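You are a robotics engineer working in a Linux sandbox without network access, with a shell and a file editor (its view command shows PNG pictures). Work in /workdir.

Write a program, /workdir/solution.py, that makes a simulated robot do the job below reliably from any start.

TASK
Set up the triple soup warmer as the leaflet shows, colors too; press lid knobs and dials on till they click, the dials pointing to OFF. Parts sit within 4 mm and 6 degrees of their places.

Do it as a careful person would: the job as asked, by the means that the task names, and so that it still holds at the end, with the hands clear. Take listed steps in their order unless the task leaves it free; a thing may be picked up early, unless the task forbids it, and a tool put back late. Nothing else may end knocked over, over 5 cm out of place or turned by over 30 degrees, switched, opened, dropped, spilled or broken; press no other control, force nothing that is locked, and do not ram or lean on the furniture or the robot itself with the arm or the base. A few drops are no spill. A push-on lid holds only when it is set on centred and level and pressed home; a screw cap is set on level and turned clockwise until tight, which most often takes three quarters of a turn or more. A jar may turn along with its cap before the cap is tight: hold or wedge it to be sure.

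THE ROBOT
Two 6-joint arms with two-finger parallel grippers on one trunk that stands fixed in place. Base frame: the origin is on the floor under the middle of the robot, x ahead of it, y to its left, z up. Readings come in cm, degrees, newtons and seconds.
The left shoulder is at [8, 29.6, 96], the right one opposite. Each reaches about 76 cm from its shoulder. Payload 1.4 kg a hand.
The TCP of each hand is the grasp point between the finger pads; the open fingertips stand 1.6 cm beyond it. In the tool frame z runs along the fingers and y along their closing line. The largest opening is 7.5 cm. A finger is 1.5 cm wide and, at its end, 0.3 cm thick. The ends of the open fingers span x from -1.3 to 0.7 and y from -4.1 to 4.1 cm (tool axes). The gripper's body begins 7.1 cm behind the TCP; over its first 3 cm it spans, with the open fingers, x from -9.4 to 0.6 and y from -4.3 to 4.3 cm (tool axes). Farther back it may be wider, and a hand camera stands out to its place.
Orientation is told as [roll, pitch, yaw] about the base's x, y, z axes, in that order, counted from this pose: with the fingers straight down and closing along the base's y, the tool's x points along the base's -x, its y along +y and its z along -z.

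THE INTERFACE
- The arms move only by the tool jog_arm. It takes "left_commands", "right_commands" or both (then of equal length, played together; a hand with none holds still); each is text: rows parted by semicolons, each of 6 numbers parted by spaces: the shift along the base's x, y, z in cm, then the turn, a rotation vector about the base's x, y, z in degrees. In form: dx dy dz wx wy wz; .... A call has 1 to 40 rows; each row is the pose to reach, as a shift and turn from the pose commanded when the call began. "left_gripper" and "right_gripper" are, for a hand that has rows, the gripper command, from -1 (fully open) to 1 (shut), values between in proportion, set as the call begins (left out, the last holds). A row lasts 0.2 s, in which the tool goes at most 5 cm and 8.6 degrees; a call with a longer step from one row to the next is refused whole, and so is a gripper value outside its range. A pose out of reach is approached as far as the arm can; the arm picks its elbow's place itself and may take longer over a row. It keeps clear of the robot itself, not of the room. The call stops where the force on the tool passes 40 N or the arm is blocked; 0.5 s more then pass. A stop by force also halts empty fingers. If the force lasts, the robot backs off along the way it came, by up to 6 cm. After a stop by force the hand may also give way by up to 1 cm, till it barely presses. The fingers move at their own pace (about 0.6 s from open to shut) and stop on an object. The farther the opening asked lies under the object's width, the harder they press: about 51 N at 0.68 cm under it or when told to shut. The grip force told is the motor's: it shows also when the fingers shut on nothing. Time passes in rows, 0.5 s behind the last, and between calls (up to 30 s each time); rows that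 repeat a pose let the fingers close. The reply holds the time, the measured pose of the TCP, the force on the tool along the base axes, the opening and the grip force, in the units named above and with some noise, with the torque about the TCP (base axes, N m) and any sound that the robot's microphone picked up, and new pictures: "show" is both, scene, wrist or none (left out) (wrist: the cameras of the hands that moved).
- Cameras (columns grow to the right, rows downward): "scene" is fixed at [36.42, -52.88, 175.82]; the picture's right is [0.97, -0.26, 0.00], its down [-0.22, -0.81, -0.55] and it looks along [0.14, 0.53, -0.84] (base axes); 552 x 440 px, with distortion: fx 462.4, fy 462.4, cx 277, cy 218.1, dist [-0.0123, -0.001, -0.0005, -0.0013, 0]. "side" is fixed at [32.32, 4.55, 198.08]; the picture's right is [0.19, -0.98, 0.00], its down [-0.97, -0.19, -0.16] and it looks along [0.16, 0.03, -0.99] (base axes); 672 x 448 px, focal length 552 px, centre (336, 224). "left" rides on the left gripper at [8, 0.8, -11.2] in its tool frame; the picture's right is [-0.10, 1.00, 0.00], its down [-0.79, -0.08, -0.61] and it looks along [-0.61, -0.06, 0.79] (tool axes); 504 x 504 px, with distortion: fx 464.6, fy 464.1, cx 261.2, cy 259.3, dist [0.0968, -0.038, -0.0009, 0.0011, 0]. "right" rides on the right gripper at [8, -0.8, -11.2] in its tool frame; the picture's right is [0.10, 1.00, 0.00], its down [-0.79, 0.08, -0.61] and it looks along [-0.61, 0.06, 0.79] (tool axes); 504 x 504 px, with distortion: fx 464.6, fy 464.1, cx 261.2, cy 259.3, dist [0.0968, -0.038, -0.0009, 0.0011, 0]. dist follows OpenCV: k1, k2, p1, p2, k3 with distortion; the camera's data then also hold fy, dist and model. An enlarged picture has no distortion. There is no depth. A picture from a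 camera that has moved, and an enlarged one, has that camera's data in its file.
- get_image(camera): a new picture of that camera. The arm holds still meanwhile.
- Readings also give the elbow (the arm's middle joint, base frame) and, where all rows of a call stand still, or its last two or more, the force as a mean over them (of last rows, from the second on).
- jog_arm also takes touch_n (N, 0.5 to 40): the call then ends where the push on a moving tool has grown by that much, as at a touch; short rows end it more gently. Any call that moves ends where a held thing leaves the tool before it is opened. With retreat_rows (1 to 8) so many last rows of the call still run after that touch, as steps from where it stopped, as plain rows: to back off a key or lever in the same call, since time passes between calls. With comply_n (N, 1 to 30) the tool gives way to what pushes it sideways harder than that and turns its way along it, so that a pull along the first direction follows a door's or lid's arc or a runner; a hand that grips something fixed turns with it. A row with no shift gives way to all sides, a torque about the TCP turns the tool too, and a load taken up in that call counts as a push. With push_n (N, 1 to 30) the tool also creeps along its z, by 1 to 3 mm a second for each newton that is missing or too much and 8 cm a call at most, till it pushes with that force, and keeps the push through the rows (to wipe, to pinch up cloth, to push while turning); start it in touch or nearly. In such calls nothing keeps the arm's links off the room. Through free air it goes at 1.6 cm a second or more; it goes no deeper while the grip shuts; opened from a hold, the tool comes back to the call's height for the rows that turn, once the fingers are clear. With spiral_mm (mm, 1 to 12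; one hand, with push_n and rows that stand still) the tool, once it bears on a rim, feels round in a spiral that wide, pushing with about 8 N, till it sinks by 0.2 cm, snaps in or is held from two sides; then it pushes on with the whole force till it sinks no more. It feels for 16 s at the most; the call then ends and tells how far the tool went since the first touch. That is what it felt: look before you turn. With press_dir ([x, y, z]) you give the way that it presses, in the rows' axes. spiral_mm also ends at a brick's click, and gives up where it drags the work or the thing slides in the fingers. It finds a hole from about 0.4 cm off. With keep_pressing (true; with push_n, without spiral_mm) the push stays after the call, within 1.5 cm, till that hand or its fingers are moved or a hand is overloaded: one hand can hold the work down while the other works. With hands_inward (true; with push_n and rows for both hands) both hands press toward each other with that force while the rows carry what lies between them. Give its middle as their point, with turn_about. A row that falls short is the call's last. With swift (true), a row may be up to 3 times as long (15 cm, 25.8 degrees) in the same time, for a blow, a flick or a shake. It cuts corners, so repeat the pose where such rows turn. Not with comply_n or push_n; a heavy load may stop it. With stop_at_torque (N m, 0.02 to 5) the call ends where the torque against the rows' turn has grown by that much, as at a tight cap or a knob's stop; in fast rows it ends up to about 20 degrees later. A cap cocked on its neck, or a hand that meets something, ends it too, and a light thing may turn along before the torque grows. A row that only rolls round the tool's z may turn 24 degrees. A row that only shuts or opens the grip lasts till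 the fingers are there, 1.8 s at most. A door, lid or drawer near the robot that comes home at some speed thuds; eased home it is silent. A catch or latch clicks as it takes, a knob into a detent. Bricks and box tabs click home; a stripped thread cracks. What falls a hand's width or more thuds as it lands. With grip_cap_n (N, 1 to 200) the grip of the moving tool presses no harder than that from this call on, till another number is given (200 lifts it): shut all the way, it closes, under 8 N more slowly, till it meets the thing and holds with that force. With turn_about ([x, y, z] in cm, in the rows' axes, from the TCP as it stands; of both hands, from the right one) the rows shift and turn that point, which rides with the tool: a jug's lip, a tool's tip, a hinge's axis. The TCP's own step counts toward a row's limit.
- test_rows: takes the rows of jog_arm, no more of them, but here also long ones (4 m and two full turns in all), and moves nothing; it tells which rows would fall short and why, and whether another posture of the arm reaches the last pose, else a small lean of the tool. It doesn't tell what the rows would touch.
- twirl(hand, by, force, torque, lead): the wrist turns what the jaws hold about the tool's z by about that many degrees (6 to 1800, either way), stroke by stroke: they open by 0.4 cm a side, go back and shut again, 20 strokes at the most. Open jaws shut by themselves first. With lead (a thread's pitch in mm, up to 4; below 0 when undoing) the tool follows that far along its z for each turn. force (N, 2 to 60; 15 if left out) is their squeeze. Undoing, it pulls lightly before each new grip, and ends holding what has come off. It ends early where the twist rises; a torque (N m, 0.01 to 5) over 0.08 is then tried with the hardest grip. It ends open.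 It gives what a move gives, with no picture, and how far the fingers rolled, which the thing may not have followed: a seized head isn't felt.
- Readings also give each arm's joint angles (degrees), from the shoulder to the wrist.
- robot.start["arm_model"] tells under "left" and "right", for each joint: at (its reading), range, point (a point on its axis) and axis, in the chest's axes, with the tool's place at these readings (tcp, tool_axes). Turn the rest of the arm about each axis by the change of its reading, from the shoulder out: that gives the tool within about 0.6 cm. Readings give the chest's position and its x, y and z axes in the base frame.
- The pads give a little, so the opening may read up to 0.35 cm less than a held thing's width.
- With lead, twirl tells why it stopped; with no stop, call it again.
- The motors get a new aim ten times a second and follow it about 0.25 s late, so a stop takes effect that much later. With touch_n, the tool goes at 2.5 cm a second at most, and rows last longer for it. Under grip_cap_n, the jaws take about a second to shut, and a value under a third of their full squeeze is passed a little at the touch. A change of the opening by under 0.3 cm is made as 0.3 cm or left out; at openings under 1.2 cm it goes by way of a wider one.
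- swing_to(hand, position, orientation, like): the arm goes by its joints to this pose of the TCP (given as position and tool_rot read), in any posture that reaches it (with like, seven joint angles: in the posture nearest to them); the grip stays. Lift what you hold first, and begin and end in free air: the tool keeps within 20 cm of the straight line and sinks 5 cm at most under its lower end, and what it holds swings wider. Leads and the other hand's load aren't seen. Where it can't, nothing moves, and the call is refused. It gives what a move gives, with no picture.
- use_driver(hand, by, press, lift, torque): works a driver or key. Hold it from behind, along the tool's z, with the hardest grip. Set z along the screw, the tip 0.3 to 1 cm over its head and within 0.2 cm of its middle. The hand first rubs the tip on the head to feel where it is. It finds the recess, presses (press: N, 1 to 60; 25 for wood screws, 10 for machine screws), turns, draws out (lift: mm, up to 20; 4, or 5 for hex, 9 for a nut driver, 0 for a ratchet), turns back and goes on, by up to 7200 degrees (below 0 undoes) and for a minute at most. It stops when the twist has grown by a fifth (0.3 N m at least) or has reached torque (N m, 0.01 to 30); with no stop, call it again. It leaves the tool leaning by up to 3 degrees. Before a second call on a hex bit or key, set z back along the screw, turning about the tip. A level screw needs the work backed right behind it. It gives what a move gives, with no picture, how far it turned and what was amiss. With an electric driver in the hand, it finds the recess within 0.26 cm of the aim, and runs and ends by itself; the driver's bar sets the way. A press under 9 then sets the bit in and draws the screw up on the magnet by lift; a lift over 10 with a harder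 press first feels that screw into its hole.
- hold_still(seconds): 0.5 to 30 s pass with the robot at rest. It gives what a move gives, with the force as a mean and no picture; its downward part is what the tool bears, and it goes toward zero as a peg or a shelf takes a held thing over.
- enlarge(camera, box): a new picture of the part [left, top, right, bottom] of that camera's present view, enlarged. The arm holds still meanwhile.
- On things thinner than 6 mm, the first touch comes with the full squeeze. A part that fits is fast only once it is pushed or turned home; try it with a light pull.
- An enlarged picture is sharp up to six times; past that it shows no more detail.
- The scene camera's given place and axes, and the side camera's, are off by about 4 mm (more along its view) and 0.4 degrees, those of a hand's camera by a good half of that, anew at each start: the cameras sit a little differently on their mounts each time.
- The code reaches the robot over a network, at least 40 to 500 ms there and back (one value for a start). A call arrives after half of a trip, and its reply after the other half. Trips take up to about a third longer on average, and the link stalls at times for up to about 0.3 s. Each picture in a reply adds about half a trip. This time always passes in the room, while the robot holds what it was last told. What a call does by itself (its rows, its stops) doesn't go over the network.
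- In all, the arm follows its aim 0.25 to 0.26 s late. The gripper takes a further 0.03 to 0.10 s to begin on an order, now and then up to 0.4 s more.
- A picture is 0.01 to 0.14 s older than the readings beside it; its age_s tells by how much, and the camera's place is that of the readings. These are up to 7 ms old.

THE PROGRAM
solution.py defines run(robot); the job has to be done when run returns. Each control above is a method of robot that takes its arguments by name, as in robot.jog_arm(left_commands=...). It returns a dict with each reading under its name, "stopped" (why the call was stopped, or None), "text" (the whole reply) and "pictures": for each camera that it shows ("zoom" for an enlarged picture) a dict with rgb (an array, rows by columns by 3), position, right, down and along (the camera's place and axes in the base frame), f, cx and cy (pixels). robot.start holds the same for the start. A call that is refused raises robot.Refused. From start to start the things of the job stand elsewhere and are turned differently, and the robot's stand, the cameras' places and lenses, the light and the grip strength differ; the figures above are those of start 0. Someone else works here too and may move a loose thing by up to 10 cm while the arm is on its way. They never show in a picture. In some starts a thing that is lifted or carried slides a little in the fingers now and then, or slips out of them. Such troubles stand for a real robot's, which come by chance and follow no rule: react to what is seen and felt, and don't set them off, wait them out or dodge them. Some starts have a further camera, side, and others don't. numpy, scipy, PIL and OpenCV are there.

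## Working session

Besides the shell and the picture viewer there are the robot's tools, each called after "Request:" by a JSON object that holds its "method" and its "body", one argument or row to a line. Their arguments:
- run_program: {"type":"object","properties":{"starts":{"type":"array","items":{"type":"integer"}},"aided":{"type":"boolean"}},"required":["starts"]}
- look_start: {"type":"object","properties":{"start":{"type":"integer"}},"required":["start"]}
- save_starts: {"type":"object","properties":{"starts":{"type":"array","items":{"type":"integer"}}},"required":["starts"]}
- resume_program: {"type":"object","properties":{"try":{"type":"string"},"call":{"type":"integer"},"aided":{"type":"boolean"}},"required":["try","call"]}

Start 0 reads:
t: 0.0
left_position: [31.64, 23.91, 101.83]
left_tool_rot: [0.4, -0.4, -0.2]
left_wrist_force: [-0.3, -0.5, -0.6]
left_torque: [-0.01, -0.02, 0.0]
left_finger_gap: 7.5
left_grip_force: 0.0
left_joint angles: [11.7, 7.7, 0.0, 87.6, 84.4, 90.4, 11.5]
left_elbow: [11.39, 28.89, 122.21]
right_position: [28.06, -43.25, 100.79]
right_tool_rot: [-0.9, 1.0, -0.3]
right_wrist_force: [0.8, 0.3, -0.2]
right_torque: [0.01, 0.01, -0.02]
right_finger_gap: 7.5
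right_grip_force: 0.1
right_joint angles: [-25.9, 5.9, 0.0, 92.2, 82.4, 91.2, -25.7]
right_elbow: [10.21, -32.11, 122.31]
chest position: [-0.0, -0.0, 96.02]
chest axes: [[1.0, 0.0, 0.0], [0.0, 1.0, 0.0], [0.0, 0.0, 1.0]]
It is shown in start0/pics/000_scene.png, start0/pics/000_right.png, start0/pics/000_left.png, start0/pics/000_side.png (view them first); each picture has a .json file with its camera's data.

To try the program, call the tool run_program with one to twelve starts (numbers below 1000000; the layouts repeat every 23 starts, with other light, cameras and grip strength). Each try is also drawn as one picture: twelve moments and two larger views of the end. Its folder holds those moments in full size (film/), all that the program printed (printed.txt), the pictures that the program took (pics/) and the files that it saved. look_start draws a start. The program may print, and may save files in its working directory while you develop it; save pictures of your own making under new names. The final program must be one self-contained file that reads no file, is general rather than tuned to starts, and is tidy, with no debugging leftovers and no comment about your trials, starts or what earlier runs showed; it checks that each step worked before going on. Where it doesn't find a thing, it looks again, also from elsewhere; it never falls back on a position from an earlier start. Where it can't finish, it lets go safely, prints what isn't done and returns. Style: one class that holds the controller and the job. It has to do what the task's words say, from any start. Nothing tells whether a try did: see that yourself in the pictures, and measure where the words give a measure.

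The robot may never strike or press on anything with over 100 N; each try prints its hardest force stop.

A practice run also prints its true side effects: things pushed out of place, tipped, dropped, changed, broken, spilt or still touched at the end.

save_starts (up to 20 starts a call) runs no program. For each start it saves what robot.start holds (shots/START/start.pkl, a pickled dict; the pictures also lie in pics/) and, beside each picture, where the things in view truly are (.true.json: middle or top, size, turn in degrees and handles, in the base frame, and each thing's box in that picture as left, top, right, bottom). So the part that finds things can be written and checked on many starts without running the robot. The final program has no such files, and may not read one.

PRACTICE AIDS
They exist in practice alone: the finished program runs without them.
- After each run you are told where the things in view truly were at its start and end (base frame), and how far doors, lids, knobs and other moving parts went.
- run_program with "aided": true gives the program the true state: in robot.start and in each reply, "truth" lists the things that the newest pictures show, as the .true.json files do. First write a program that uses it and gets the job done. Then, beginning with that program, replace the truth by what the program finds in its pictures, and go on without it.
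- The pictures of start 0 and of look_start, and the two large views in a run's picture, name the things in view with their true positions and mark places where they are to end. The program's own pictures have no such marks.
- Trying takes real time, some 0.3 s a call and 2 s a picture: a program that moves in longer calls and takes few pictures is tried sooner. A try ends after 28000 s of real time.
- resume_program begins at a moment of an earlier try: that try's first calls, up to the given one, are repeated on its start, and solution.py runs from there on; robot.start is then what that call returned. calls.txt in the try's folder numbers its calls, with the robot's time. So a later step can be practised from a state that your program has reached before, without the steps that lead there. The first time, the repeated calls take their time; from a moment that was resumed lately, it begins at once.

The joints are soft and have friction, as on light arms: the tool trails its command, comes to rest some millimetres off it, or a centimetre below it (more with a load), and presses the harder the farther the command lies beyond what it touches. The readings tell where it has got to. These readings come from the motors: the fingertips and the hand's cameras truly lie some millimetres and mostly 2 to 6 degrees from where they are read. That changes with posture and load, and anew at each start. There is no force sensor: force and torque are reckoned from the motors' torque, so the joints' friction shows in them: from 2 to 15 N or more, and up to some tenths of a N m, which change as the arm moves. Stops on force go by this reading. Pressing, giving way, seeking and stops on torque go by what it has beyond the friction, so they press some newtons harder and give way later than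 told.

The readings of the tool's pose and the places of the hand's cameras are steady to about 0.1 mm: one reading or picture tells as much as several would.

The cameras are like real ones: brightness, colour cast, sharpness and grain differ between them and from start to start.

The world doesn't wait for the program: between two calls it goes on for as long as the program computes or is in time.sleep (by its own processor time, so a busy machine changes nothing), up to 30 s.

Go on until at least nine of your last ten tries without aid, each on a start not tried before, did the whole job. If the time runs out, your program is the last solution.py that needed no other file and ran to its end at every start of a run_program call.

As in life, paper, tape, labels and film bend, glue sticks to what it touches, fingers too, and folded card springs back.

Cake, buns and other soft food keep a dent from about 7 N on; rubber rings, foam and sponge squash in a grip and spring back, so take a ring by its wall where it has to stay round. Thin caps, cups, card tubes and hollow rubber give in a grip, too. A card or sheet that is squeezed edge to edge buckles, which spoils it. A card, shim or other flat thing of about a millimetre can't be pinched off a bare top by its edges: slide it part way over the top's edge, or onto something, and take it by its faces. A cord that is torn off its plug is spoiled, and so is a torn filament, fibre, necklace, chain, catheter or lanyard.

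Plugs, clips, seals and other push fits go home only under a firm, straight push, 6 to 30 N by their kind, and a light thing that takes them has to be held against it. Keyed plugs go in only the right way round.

```bash
cd /workdir; ls -laR . | head -60; cat start0/pics/*.json; nproc; free -g; python3 -V; pip list 2>/dev/null
```

```text
.:
total 16
drwxr-xr-x  4 agent agent 4096 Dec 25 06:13 .
drwxr-xr-x 22 root  root  4096 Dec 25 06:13 ..
drwxr-xr-x  2 agent agent 4096 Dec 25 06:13 pics
drwxr-xr-x  3 agent agent 4096 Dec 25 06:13 start0

./pics:
total 8
drwxr-xr-x 2 agent agent 4096 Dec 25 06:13 .
drwxr-xr-x 4 agent agent 4096 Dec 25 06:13 ..

./start0:
total 12
drwxr-xr-x 3 agent agent 4096 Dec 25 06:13 .
drwxr-xr-x 4 agent agent 4096 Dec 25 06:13 ..
drwxr-xr-x 2 agent agent 4096 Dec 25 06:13 pics

./start0/pics:
total 1432
drwxr-xr-x 2 agent agent   4096 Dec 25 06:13 .
drwxr-xr-x 3 agent agent   4096 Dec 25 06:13 ..
-rw-r--r-- 1 agent agent    275 Jan  1  1970 000_left.json
-rw-r--r-- 1 agent agent 277436 Jan  1  1970 000_left.png
-rw-r--r-- 1 agent agent    276 Jan  1  1970 000_right.json
-rw-r--r-- 1 agent agent 353339 Jan  1  1970 000_right.png
-rw-r--r-- 1 agent agent    277 Jan  1  1970 000_scene.json
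-rw-r--r-- 1 agent agent 361177 Jan  1  1970 000_scene.png
-rw-r--r-- 1 agent agent    194 Jan  1  1970 000_side.json
-rw-r--r-- 1 agent agent 438285 Jan  1  1970 000_side.png
{"position": [23.57, 24.65, 112.97], "right": [0.1028, 0.9946, 0.0073], "down": [0.7813, -0.0852, 0.6183], "along": [0.6157, -0.0579, -0.7859], "f": 464.6, "cx": 261.2, "cy": 259.3, "fy": 464.1, "dist": [0.0968, -0.038, -0.0009, 0.0011, 0], "model": "radial", "age_s": 0.043}{"position": [20.38, -43.78, 112.17], "right": [-0.0916, 0.9957, -0.0138], "down": [0.7974, 0.0817, 0.5981], "along": [0.5965, 0.0437, -0.8014], "f": 464.6, "cx": 261.2, "cy": 259.3, "fy": 464.1, "dist": [0.0968, -0.038, -0.0009, 0.0011, 0], "model": "radial", "age_s": 0.039}{"position": [36.42, -52.88, 175.82], "right": [0.9653, -0.2611, 0.0], "down": [-0.2187, -0.8085, -0.5464], "along": [0.1427, 0.5274, -0.8375], "f": 462.4, "cx": 277.0, "cy": 218.1, "fy": 462.4, "dist": [-0.0123, -0.001, -0.0005, -0.0013, 0], "model": "radial", "age_s": 0.044}{"position": [32.32, 4.55, 198.08], "right": [0.1936, -0.9811, 0.0], "down": [-0.9682, -0.191, -0.1616], "along": [0.1585, 0.0313, -0.9869], "f": 552.4, "cx": 336.0, "cy": 224.0, "age_s": 0.049}2
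               total        used        free      shared  buff/cache   available
Mem:               3           0           3           0           0           3
Swap:              0           0           0
Python 3.13.15
```

View /workdir/start0/pics/000_scene.png

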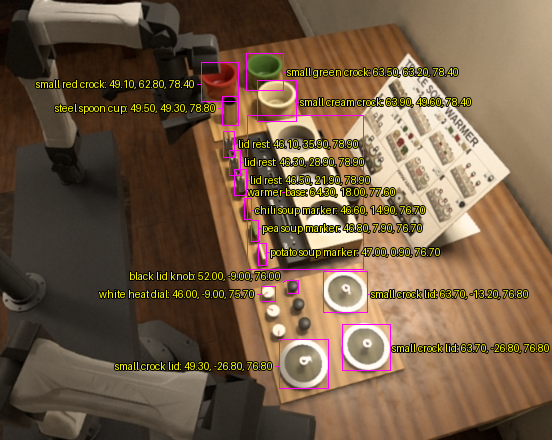

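View /workdir/start0/pics/000_side.png

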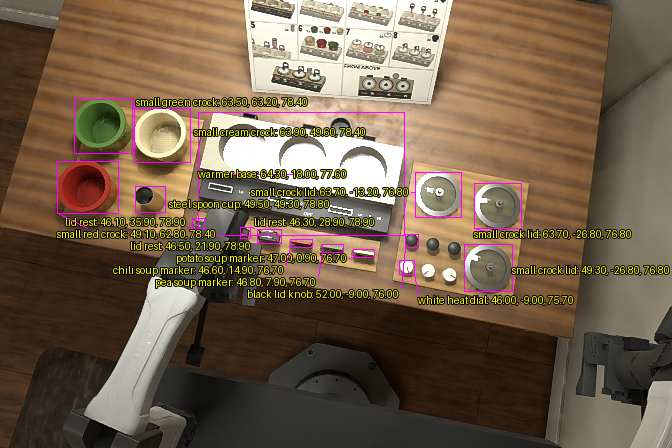

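View /workdir/start0/pics/000_left.png

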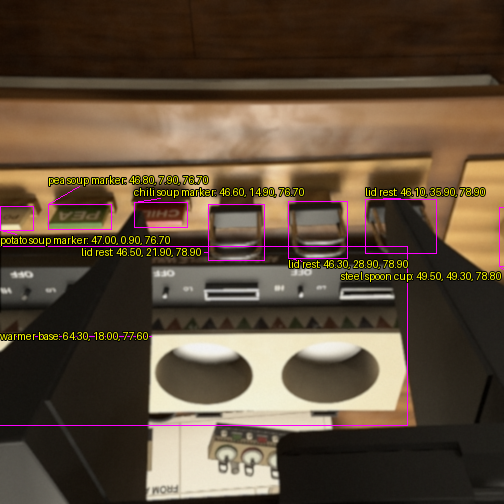

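View /workdir/start0/pics/000_right.png

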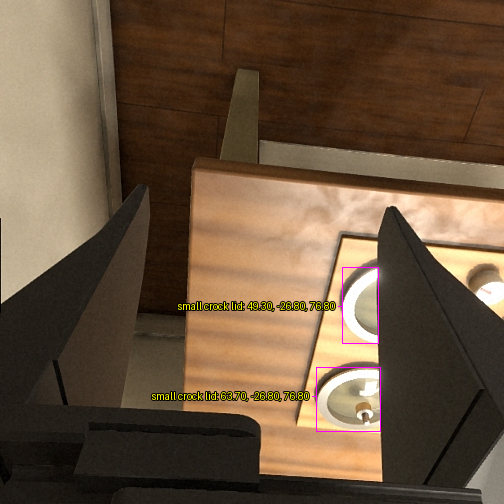

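Request:
{"method": "save_starts", "body": {
  "starts": [0,1,2,3,4,5,6,7,8,9,10,11]
}}

```text
shots/0: start.pkl, pics/000_scene.true.json, pics/000_right.true.json, pics/000_left.true.json, pics/000_side.true.json
shots/1: start.pkl, pics/000_scene.true.json, pics/000_right.true.json, pics/000_left.true.json, pics/000_side.true.json
shots/2: start.pkl, pics/000_scene.true.json, pics/000_right.true.json, pics/000_left.true.json, pics/000_side.true.json
shots/3: start.pkl, pics/000_scene.true.json, pics/000_right.true.json, pics/000_left.true.json, pics/000_side.true.json
shots/4: start.pkl, pics/000_scene.true.json, pics/000_right.true.json, pics/000_left.true.json, pics/000_side.true.json
shots/5: start.pkl, pics/000_scene.true.json, pics/000_right.true.json, pics/000_left.true.json, pics/000_side.true.json
shots/6: start.pkl, pics/000_scene.true.json, pics/000_right.true.json, pics/000_left.true.json, pics/000_side.true.json
shots/7: start.pkl, pics/000_scene.true.json, pics/000_right.true.json, pics/000_left.true.json, pics/000_side.true.json
shots/8: start.pkl, pics/000_scene.true.json, pics/000_right.true.json, pics/000_left.true.json, pics/000_side.true.json
shots/9: start.pkl, pics/000_scene.true.json, pics/000_right.true.json, pics/000_left.true.json, pics/000_side.true.json
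shots/10: start.pkl, pics/000_scene.true.json, pics/000_right.true.json, pics/000_left.true.json, pics/000_side.true.json
shots/11: start.pkl, pics/000_scene.true.json, pics/000_right.true.json, pics/000_left.true.json, pics/000_side.true.json
```

```bash
cd /workdir; ls shots/0 shots/0/pics; cat shots/0/pics/*scene*.true.json; python3 -c "
import pickle
d=pickle.load(open('shots/0/start.pkl','rb'))
for k,v in d.items():
    if k!='pictures': print(k,':',v)
for k,v in d['pictures'].items(): print(k,{a:(b if a!='rgb' else b.shape) for a,b in v.items()})
"; python3 -c "import cv2,scipy,numpy,PIL;print(cv2.__version__,scipy.__version__,numpy.__version__,PIL.__version__)"; python3 -c "import matplotlib"; python3 -c "import torch"; python3 -c "import sklearn"; which gcc g++ cc
```

```text
shots/0:
pics
start.pkl

shots/0/pics:
000_left.json
000_left.png
000_left.true.json
000_right.json
000_right.png
000_right.true.json
000_scene.json
000_scene.png
000_scene.true.json
000_side.json
000_side.png
000_side.true.json
{"time_s": 0.0, "things": [{"name": "warmer base", "centre": [64.3, 18.0, 77.6], "size": [43.0, 24.0, 7.2], "yaw": -90.0, "tilt": 0, "foot_top_z": [74.0, 81.2], "box": [247, 115, 363, 269]}, {"name": "small cream crock", "centre": [63.9, 49.6, 78.4], "size": [11.4, 11.4, 7.2], "yaw": -88.0, "tilt": 0, "foot_top_z": [74.8, 82.0], "box": [257, 80, 296, 121]}, {"name": "small crock lid", "centre": [63.7, -13.2, 76.8], "size": [10.4, 10.4, 4.0], "yaw": -90.0, "tilt": 0, "foot_top_z": [74.8, 78.8], "box": [323, 271, 367, 312]}, {"name": "lid rest", "centre": [46.1, 35.9, 78.9], "size": [4.8, 1.8, 8.2], "yaw": -88.0, "tilt": 0, "foot_top_z": [74.8, 83.0], "box": [223, 131, 234, 157]}, {"name": "potato soup marker", "centre": [47.0, 0.9, 76.7], "size": [4.6, 0.6, 3.8], "yaw":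 -88.0, "tilt": 0, "foot_top_z": [74.8, 78.6], "box": [258, 243, 266, 265]}, {"name": "small red crock", "centre": [49.1, 62.8, 78.4], "size": [11.4, 11.4, 7.2], "yaw": -88.0, "tilt": 0, "foot_top_z": [74.8, 82.0], "box": [201, 62, 238, 101]}, {"name": "small crock lid", "centre": [49.3, -26.8, 76.8], "size": [10.4, 10.4, 4.0], "yaw": -90.0, "tilt": 0, "foot_top_z": [74.8, 78.8], "box": [279, 339, 328, 388]}, {"name": "lid rest", "centre": [46.3, 28.9, 78.9], "size": [4.8, 1.8, 8.2], "yaw": -88.0, "tilt": 0, "foot_top_z": [74.8, 83.0], "box": [229, 150, 240, 175]}, {"name": "chili soup marker", "centre": [46.6, 14.9, 76.7], "size": [4.6, 0.6, 3.8], "yaw": -88.0, "tilt": 0, "foot_top_z": [74.8, 78.6], "box": [244, 198, 251, 219]}, {"name": "small green crock", "centre": [63.5, 63.2, 78.4], "size": [11.4, 11.4, 7.2], "yaw": -88.0, "tilt": 0, "foot_top_z": [74.8, 82.0], "box": [246, 53, 283, 90]}, {"name": "small crock lid", "centre": [63.7, -26.8, 76.8], "size": [10.4, 10.4, 4.0], "yaw": -90.0, "tilt": 0, "foot_top_z": [74.8, 78.8], "box": [342, 324, 390, 370]}, {"name": "lid rest", "centre": [46.5, 21.9, 78.9], "size": [4.8, 1.8, 8.2], "yaw": -88.0, "tilt": 0, "foot_top_z": [74.8, 83.0], "box": [234, 169, 246, 195]}, {"name": "pea soup marker", "centre": [46.8, 7.9, 76.7], "size": [4.6, 0.6, 3.8], "yaw": -88.0, "tilt": 0, "foot_top_z": [74.8, 78.6], "box": [251, 220, 258, 241]}, {"name": "steel spoon cup", "centre": [49.5, 49.3, 78.8], "size": [4.1, 4.1, 8.0], "yaw": -88.0, "tilt": 0, "foot_top_z": [74.8, 82.8], "box": [222, 96, 238, 125]}, {"name": "black lid knob", "centre": [52.0, -9.0, 76.0], "size": [2.9, 2.9, 2.4], "yaw": -90.0, "tilt": 0, "foot_top_z": [74.8, 77.2], "box": [287, 280, 298, 293]}, {"name": "white heat dial", "centre": [46.0, -9.0, 75.7], "size": [3.1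, 3.1, 1.8], "yaw": -65.0, "tilt": 0, "foot_top_z": [74.8, 76.6], "box": [261, 286, 275, 301]}]}stopped : None
text : t: 0.0
left_position: [31.64, 23.91, 101.83]
left_tool_rot: [0.4, -0.4, -0.2]
left_wrist_force: [-0.3, -0.5, -0.6]
left_torque: [-0.01, -0.02, 0.0]
left_finger_gap: 7.5
left_grip_force: 0.0
left_joint angles: [11.7, 7.7, 0.0, 87.6, 84.4, 90.4, 11.5]
left_elbow: [11.39, 28.89, 122.21]
right_position: [28.06, -43.25, 100.79]
right_tool_rot: [-0.9, 1.0, -0.3]
right_wrist_force: [0.8, 0.3, -0.2]
right_torque: [0.01, 0.01, -0.02]
right_finger_gap: 7.5
right_grip_force: 0.1
right_joint angles: [-25.9, 5.9, 0.0, 92.2, 82.4, 91.2, -25.7]
right_elbow: [10.21, -32.11, 122.31]
chest position: [-0.0, -0.0, 96.02]
chest axes: [[1.0, 0.0, 0.0], [0.0, 1.0, 0.0], [0.0, 0.0, 1.0]]
t : 0.0
left_position : [31.64, 23.91, 101.83]
left_tool_rot : [0.4, -0.4, -0.2]
left_wrist_force : [-0.3, -0.5, -0.6]
left_torque : [-0.01, -0.02, 0.0]
left_finger_gap : 7.5
left_grip_force : 0.0
left_joint angles : [11.7, 7.7, 0.0, 87.6, 84.4, 90.4, 11.5]
left_elbow : [11.39, 28.89, 122.21]
right_position : [28.06, -43.25, 100.79]
right_tool_rot : [-0.9, 1.0, -0.3]
right_wrist_force : [0.8, 0.3, -0.2]
right_torque : [0.01, 0.01, -0.02]
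right_finger_gap : 7.5
right_grip_force : 0.1
right_joint angles : [-25.9, 5.9, 0.0, 92.2, 82.4, 91.2, -25.7]
right_elbow : [10.21, -32.11, 122.31]
chest position : [-0.0, -0.0, 96.02]
chest axes : [[1.0, 0.0, 0.0], [0.0, 1.0, 0.0], [0.0, 0.0, 1.0]]
arm_model : {'left': {'at': [11.74, 7.72, 0.0, 87.56, 84.36, 90.44, 11.53], 'range': [[-148.0, 173.0], [-88.0, 118.0], [0.0, 0.0], [2.0, 175.0], [-88.0, 88.0], [2.0, 178.0], [-118.0, 118.0]], 'point': [[6.0, 30.0, -4.09], [7.96, 29.59, 0.0], [7.96, 29.59, 0.0], [11.43, 28.87, 26.16], [35.86, 23.79, 29.88], [39.77, 22.98, 22.51], [35.93, 23.81, 18.95]], 'axis': [[0.0, 0.0, -1.0], [0.2035, 0.9791, 0.0], [0.0, 0.0, 0.0], [0.2035, 0.9791, 0.0], [0.2035, 0.9791, 0.0], [0.979, -0.2035, 0.0062], [-0.0077, -0.0062, 1.0]], 'slides': [False, False, False, False, False, False, False], 'tcp': [31.63, 23.9, 5.82], 'tool_axes': [[-1.0, 0.0038, -0.0076], [0.0037, 1.0, 0.0062], [0.0077, 0.0062, -1.0]]}, 'right': {'at': [-25.92, 5.88, 0.0, 92.22, 82.39, 91.23, -25.66], 'range': [[-148.0, 173.0], [-88.0, 118.0], [0.0, 0.0], [2.0, 175.0], [-88.0, 88.0], [2.0, 178.0], [-118.0, 118.0]], 'point': [[6.0, -30.0, -4.09], [7.8, -30.87, 0.0], [7.8, -30.87, 0.0], [10.23, -32.05, 26.26], [32.81, -43.02, 28.75], [36.3, -44.73, 21.31], [32.69, -43.05, 17.82]], 'axis': [[0.0, 0.0, 1.0], [0.4371, 0.8994, 0.0], [0.0, 0.0, 0.0], [0.4371, 0.8994, 0.0], [0.4371, 0.8994, 0.0], [-0.8994, 0.437, 0.0086], [-0.0171, -0.0155, -0.9997]], 'slides': [False, False, False, False, False, False, False], 'tcp': [28.07, -43.24, 4.8], 'tool_axes': [[-0.9998, 0.0044, 0.017], [0.0042, 0.9999, -0.0156], [-0.0171, -0.0155, -0.9997]]}}
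scene {'position': array([ 36.42, -52.88, 175.82]), 'right': array([ 0.9653, -0.2611,  0.    ]), 'down': array([-0.2187, -0.8085, -0.5464]), 'along': array([ 0.1427,  0.5274, -0.8375]), 'f': 462.4, 'cx': 277.0, 'cy': 218.1, 'fy': 462.4, 'dist': array([-0.0123, -0.001 , -0.0005, -0.0013,  0.    ]), 'model': 'radial', 'age_s': 0.044, 'rgb': (440, 552, 3)}
right {'position': array([ 20.38, -43.78, 112.17]), 'right': array([-0.0916,  0.9957, -0.0138]), 'down': array([0.7974, 0.0817, 0.5981]), 'along': array([ 0.5965,  0.0437, -0.8014]), 'f': 464.6, 'cx': 261.2, 'cy': 259.3, 'fy': 464.1, 'dist': array([ 0.0968, -0.038 , -0.0009,  0.0011,  0.    ]), 'model': 'radial', 'age_s': 0.039, 'rgb': (504, 504, 3)}
left {'position': array([ 23.57,  24.65, 112.97]), 'right': array([0.1028, 0.9946, 0.0073]), 'down': array([ 0.7813, -0.0852,  0.6183]), 'along': array([ 0.6157, -0.0579, -0.7859]), 'f': 464.6, 'cx': 261.2, 'cy': 259.3, 'fy': 464.1, 'dist': array([ 0.0968, -0.038 , -0.0009,  0.0011,  0.    ]), 'model': 'radial', 'age_s': 0.043, 'rgb': (504, 504, 3)}
side {'position': array([ 32.32,   4.55, 198.08]), 'right': array([ 0.1936, -0.9811,  0.    ]), 'down': array([-0.9682, -0.191 , -0.1616]), 'along': array([ 0.1585,  0.0313, -0.9869]), 'f': 552.4, 'cx': 336.0, 'cy': 224.0, 'age_s': 0.049, 'rgb': (448, 672, 3)}
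4.12.0 1.16.1 2.3.5 12.3.0Traceback (most recent call last):
  File "<string>", line 1, in <module>
    import matplotlib
ModuleNotFoundError: No module named 'matplotlib'
Traceback (most recent call last):
  File "<string>", line 1, in <module>
    import torch
ModuleNotFoundError: No module named 'torch'
Traceback (most recent call last):
  File "<string>", line 1, in <module>
    import sklearn
ModuleNotFoundError: No module named 'sklearn'
which: no gcc in (/usr/local/sbin:/usr/local/bin:/usr/sbin:/usr/bin:/sbin:/bin)
which: no g++ in (/usr/local/sbin:/usr/local/bin:/usr/sbin:/usr/bin:/sbin:/bin)
which: no cc in (/usr/local/sbin:/usr/local/bin:/usr/sbin:/usr/bin:/sbin:/bin)
```

Request:
{"method": "save_starts", "body": {
  "starts": [12,13,14,15,16,17,18,19,20,21,22]
}}

```text
shots/12: start.pkl, pics/000_scene.true.json, pics/000_right.true.json, pics/000_left.true.json, pics/000_side.true.json
shots/13: start.pkl, pics/000_scene.true.json, pics/000_right.true.json, pics/000_left.true.json, pics/000_side.true.json
shots/14: start.pkl, pics/000_scene.true.json, pics/000_right.true.json, pics/000_left.true.json, pics/000_side.true.json
shots/15: start.pkl, pics/000_scene.true.json, pics/000_right.true.json, pics/000_left.true.json, pics/000_side.true.json
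shots/16: start.pkl, pics/000_scene.true.json, pics/000_right.true.json, pics/000_left.true.json, pics/000_side.true.json
shots/17: start.pkl, pics/000_scene.true.json, pics/000_right.true.json, pics/000_left.true.json, pics/000_side.true.json
shots/18: start.pkl, pics/000_scene.true.json, pics/000_right.true.json, pics/000_left.true.json, pics/000_side.true.json
shots/19: start.pkl, pics/000_scene.true.json, pics/000_right.true.json, pics/000_left.true.json, pics/000_side.true.json
shots/20: start.pkl, pics/000_scene.true.json, pics/000_right.true.json, pics/000_left.true.json, pics/000_side.true.json
shots/21: start.pkl, pics/000_scene.true.json, pics/000_right.true.json, pics/000_left.true.json, pics/000_side.true.json
shots/22: start.pkl, pics/000_scene.true.json, pics/000_right.true.json, pics/000_left.true.json, pics/000_side.true.json
```

```bash
cd /workdir; mkdir -p dev v; cat > solution.py <<'E'
def run(robot):
    print(robot.start.keys())
    if 'truth' in robot.start: print(robot.start['truth'])
    r=robot.enlarge(camera='side', box=[240,0,460,110])
    r=robot.enlarge(camera='scene', box=[360,45,520,255])
    print(r['text'])
    print({k:v for k,v in r['pictures']['zoom'].items() if k!='rgb'}, r['pictures']['zoom']['rgb'].shape)
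    r=robot.enlarge(camera='side', box=[190,100,410,290])
    r=robot.enlarge(camera='side', box=[390,160,540,310])
    r=robot.enlarge(camera='side', box=[50,90,210,230])
    r=robot.enlarge(camera='side', box=[240,200,350,280])
    r=robot.enlarge(camera='side', box=[245,40,355,110])
    r=robot.enlarge(camera='side', box=[335,40,445,110])
    r=robot.enlarge(camera='scene', box=[215,110,370,280])
    r=robot.enlarge(camera='left', box=[100,170,400,430])
    print({k:v for k,v in r['pictures']['zoom'].items() if k!='rgb'}, r['pictures']['zoom']['rgb'].shape)
    print(r['text'])
    print(dir(robot))
E
```

```text
(no output)
```

Request:
{"method": "run_program", "body": {
  "starts": [0],
  "aided": true
}}

```text
start 0: the program ran to its end; ended at 1 s after 10 calls; force stops 0; side effects: none; picture: runs/003_start0/film.png
truly, at the start (base frame, cm): warmer base middle [64.3, 18.0, 77.6], turned -90.0 degrees; small cream crock middle [63.9, 49.6, 78.4], turned -88.0 degrees; small crock lid middle [63.7, -13.2, 76.8], turned -90.0 degrees; lid rest middle [46.1, 35.9, 78.9], turned -88.0 degrees; potato soup marker middle [47.0, 0.9, 76.7], turned -88.0 degrees; small red crock middle [49.1, 62.8, 78.4], turned -88.0 degrees; small crock lid middle [49.3, -26.8, 76.8], turned -90.0 degrees; lid rest middle [46.3, 28.9, 78.9], turned -88.0 degrees; chili soup marker middle [46.6, 14.9, 76.7], turned -88.0 degrees; small green crock middle [63.5, 63.2, 78.4], turned -88.0 degrees; small crock lid middle [63.7, -26.8, 76.8], turned -90.0 degrees; lid rest middle [46.5, 21.9, 78.9], turned -88.0 degrees; pea soup marker middle [46.8, 7.9, 76.7], turned -88.0 degrees; steel spoon cup middle [49.5, 49.3, 78.8], turned -88.0 degrees; black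 lid knob middle [52.0, -9.0, 76.0], turned -90.0 degrees; white heat dial middle [46.0, -9.0, 75.7], turned -65.0 degrees
truly, at the end (base frame, cm): warmer base middle [64.3, 18.0, 77.6], turned -90.0 degrees; small cream crock middle [63.9, 49.6, 78.4], turned -88.0 degrees; small crock lid middle [63.7, -13.2, 76.8], turned -90.0 degrees; lid rest middle [46.1, 35.9, 78.9], turned -88.0 degrees; potato soup marker middle [47.0, 0.9, 76.7], turned -88.0 degrees; small red crock middle [49.1, 62.8, 78.4], turned -88.0 degrees; small crock lid middle [49.3, -26.8, 76.8], turned -90.0 degrees; lid rest middle [46.3, 28.9, 78.9], turned -88.0 degrees; chili soup marker middle [46.6, 14.9, 76.7], turned -88.0 degrees; small green crock middle [63.5, 63.2, 78.4], turned -88.0 degrees; small crock lid middle [63.7, -26.8, 76.8], turned -90.0 degrees; lid rest middle [46.5, 21.9, 78.9], turned -88.0 degrees; pea soup marker middle [46.8, 7.9, 76.7], turned -88.0 degrees; steel spoon cup middle [49.5, 49.3, 78.8], turned -88.0 degrees; black lid knob middle [52.0, -9.0, 76.0], turned -90.0 degrees; white heat dial middle [46.0, -9.0, 75.7], turned -65.0 degrees
2.8, 78.4], 'size': [11.4, 11.4, 7.2], 'yaw': -88.0, 'tilt': 0, 'foot_top_z': [74.8, 82.0]}, {'name': 'small crock lid', 'centre': [49.3, -26.8, 76.8], 'size': [10.4, 10.4, 4.0], 'yaw': -90.0, 'tilt': 0, 'foot_top_z': [74.8, 78.8]}, {'name': 'lid rest', 'centre': [46.3, 28.9, 78.9], 'size': [4.8, 1.8, 8.2], 'yaw': -88.0, 'tilt': 0, 'foot_top_z': [74.8, 83.0]}, {'name': 'chili soup marker', 'centre': [46.6, 14.9, 76.7], 'size': [4.6, 0.6, 3.8], 'yaw': -88.0, 'tilt': 0, 'foot_top_z': [74.8, 78.6]}, {'name': 'small green crock', 'centre': [63.5, 63.2, 78.4], 'size': [11.4, 11.4, 7.2], 'yaw': -88.0, 'tilt': 0, 'foot_top_z':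 [74.8, 82.0]}, {'name': 'small crock lid', 'centre': [63.7, -26.8, 76.8], 'size': [10.4, 10.4, 4.0], 'yaw': -90.0, 'tilt': 0, 'foot_top_z': [74.8, 78.8]}, {'name': 'lid rest', 'centre': [46.5, 21.9, 78.9], 'size': [4.8, 1.8, 8.2], 'yaw': -88.0, 'tilt': 0, 'foot_top_z': [74.8, 83.0]}, {'name': 'pea soup marker', 'centre': [46.8, 7.9, 76.7], 'size': [4.6, 0.6, 3.8], 'yaw': -88.0, 'tilt': 0, 'foot_top_z': [74.8, 78.6]}, {'name': 'steel spoon cup', 'centre': [49.5, 49.3, 78.8], 'size': [4.1, 4.1, 8.0], 'yaw': -88.0, 'tilt': 0, 'foot_top_z': [74.8, 82.8]}, {'name': 'black lid knob', 'centre': [52.0, -9.0, 76.0], 'size': [2.9, 2.9, 2.4], 'yaw': -90.0, 'tilt': 0, 'foot_top_z': [74.8, 77.2]}, {'name': 'white heat dial', 'centre': [46.0, -9.0, 75.7], 'size': [3.1, 3.1, 1.8], 'yaw': -65.0, 'tilt': 0, 'foot_top_z': [74.8, 76.6]}]
2.10 times; it has an f, cx and cy of its own
{'position': array([ 36.42, -52.88, 175.82]), 'right': array([ 0.9653, -0.2611,  0.    ]), 'down': array([-0.2187, -0.8085, -0.5464]), 'along': array([ 0.1427,  0.5274, -0.8375]), 'f': 969.5, 'cx': -39.3, 'cy': 365.0, 'age_s': 0.05} (443, 552, 3)
{'position': array([ 23.57,  24.66, 112.97]), 'right': array([0.1023, 0.9947, 0.0075]), 'down': array([ 0.7812, -0.0849,  0.6184]), 'along': array([ 0.6159, -0.0574, -0.7858]), 'f': 788.3, 'cx': 270.6, 'cy': 184.0, 'age_s': 0.034} (504, 504, 3)
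1.70 times; it has an f, cx and cy of its own
['Refused', '__class__', '__delattr__', '__dict__', '__dir__', '__doc__', '__eq__', '__firstlineno__', '__format__', '__ge__', '__getattr__', '__getattribute__', '__getstate__', '__gt__', '__hash__', '__init__', '__init_subclass__', '__le__', '__lt__', '__module__', '__ne__', '__new__', '__reduce__', '__reduce_ex__', '__repr__', '__setattr__', '__sizeof__', '__static_attributes__', '__str__', '__subclasshook__', '__weakref__', '_answer', '_n', 'start']
```

```bash
cd /workdir; ls -R runs/003_start0; cat runs/003_start0/calls.txt; head -c 1500 runs/003_start0/printed.txt
```

```text
runs/003_start0:
calls.txt
film
film.png
pics
printed.txt
solution.py

runs/003_start0/film:
00_0s.png
01_0s.png
02_0s.png
03_0s.png
04_0s.png
05_0s.png
06_1s.png
07_1s.png
08_1s.png
09_1s.png
10_1s.png
11_1s.png

runs/003_start0/pics:
000_left.json
000_left.png
000_right.json
000_right.png
000_scene.json
000_scene.png
000_side.json
000_side.png
001_zoom.json
001_zoom.png
002_zoom.json
002_zoom.png
003_zoom.json
003_zoom.png
004_zoom.json
004_zoom.png
005_zoom.json
005_zoom.png
006_zoom.json
006_zoom.png
007_zoom.json
007_zoom.png
008_zoom.json
008_zoom.png
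009_zoom.json
009_zoom.png
010_zoom.json
010_zoom.png
1 0.1 s enlarge
2 0.2 s enlarge
3 0.3 s enlarge
4 0.5 s enlarge
5 0.6 s enlarge
6 0.7 s enlarge
7 0.8 s enlarge
8 0.9 s enlarge
9 1.0 s enlarge
10 1.2 s enlarge
dict_keys(['stopped', 'text', 't', 'left_position', 'left_tool_rot', 'left_wrist_force', 'left_torque', 'left_finger_gap', 'left_grip_force', 'left_joint angles', 'left_elbow', 'right_position', 'right_tool_rot', 'right_wrist_force', 'right_torque', 'right_finger_gap', 'right_grip_force', 'right_joint angles', 'right_elbow', 'chest position', 'chest axes', 'truth', 'pictures', 'arm_model'])
[{'name': 'warmer base', 'centre': [64.3, 18.0, 77.6], 'size': [43.0, 24.0, 7.2], 'yaw': -90.0, 'tilt': 0, 'foot_top_z': [74.0, 81.2]}, {'name': 'small cream crock', 'centre': [63.9, 49.6, 78.4], 'size': [11.4, 11.4, 7.2], 'yaw': -88.0, 'tilt': 0, 'foot_top_z': [74.8, 82.0]}, {'name': 'small crock lid', 'centre': [63.7, -13.2, 76.8], 'size': [10.4, 10.4, 4.0], 'yaw': -90.0, 'tilt': 0, 'foot_top_z': [74.8, 78.8]}, {'name': 'lid rest', 'centre': [46.1, 35.9, 78.9], 'size': [4.8, 1.8, 8.2], 'yaw': -88.0, 'tilt': 0, 'foot_top_z': [74.8, 83.0]}, {'name': 'potato soup marker', 'centre': [47.0, 0.9, 76.7], 'size': [4.6, 0.6, 3.8], 'yaw': -88.0, 'tilt': 0, 'foot_top_z': [74.8, 78.6]}, {'name': 'small red crock', 'centre': [49.1, 62.8, 78.4], 'size': [11.4, 11.4, 7.2], 'yaw': -88.0, 'tilt': 0, 'foot_top_z': [74.8, 82.0]}, {'name': 'small crock lid', 'centre': [49.3, -26.8, 76.8], 'size': [10.4, 10.4, 4.0], 'yaw': -90.0, 'tilt': 0, 'foot_top_z': [74.8, 78.8]}, {'name': 'lid rest', 'centre': [46.3, 28.9, 78.9], 'size': [4.8, 1.8, 8.2], 'yaw': -88.0, 'tilt': 0, 'foot_top_z': [74.8, 83.0]}, {'name': 'c
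```

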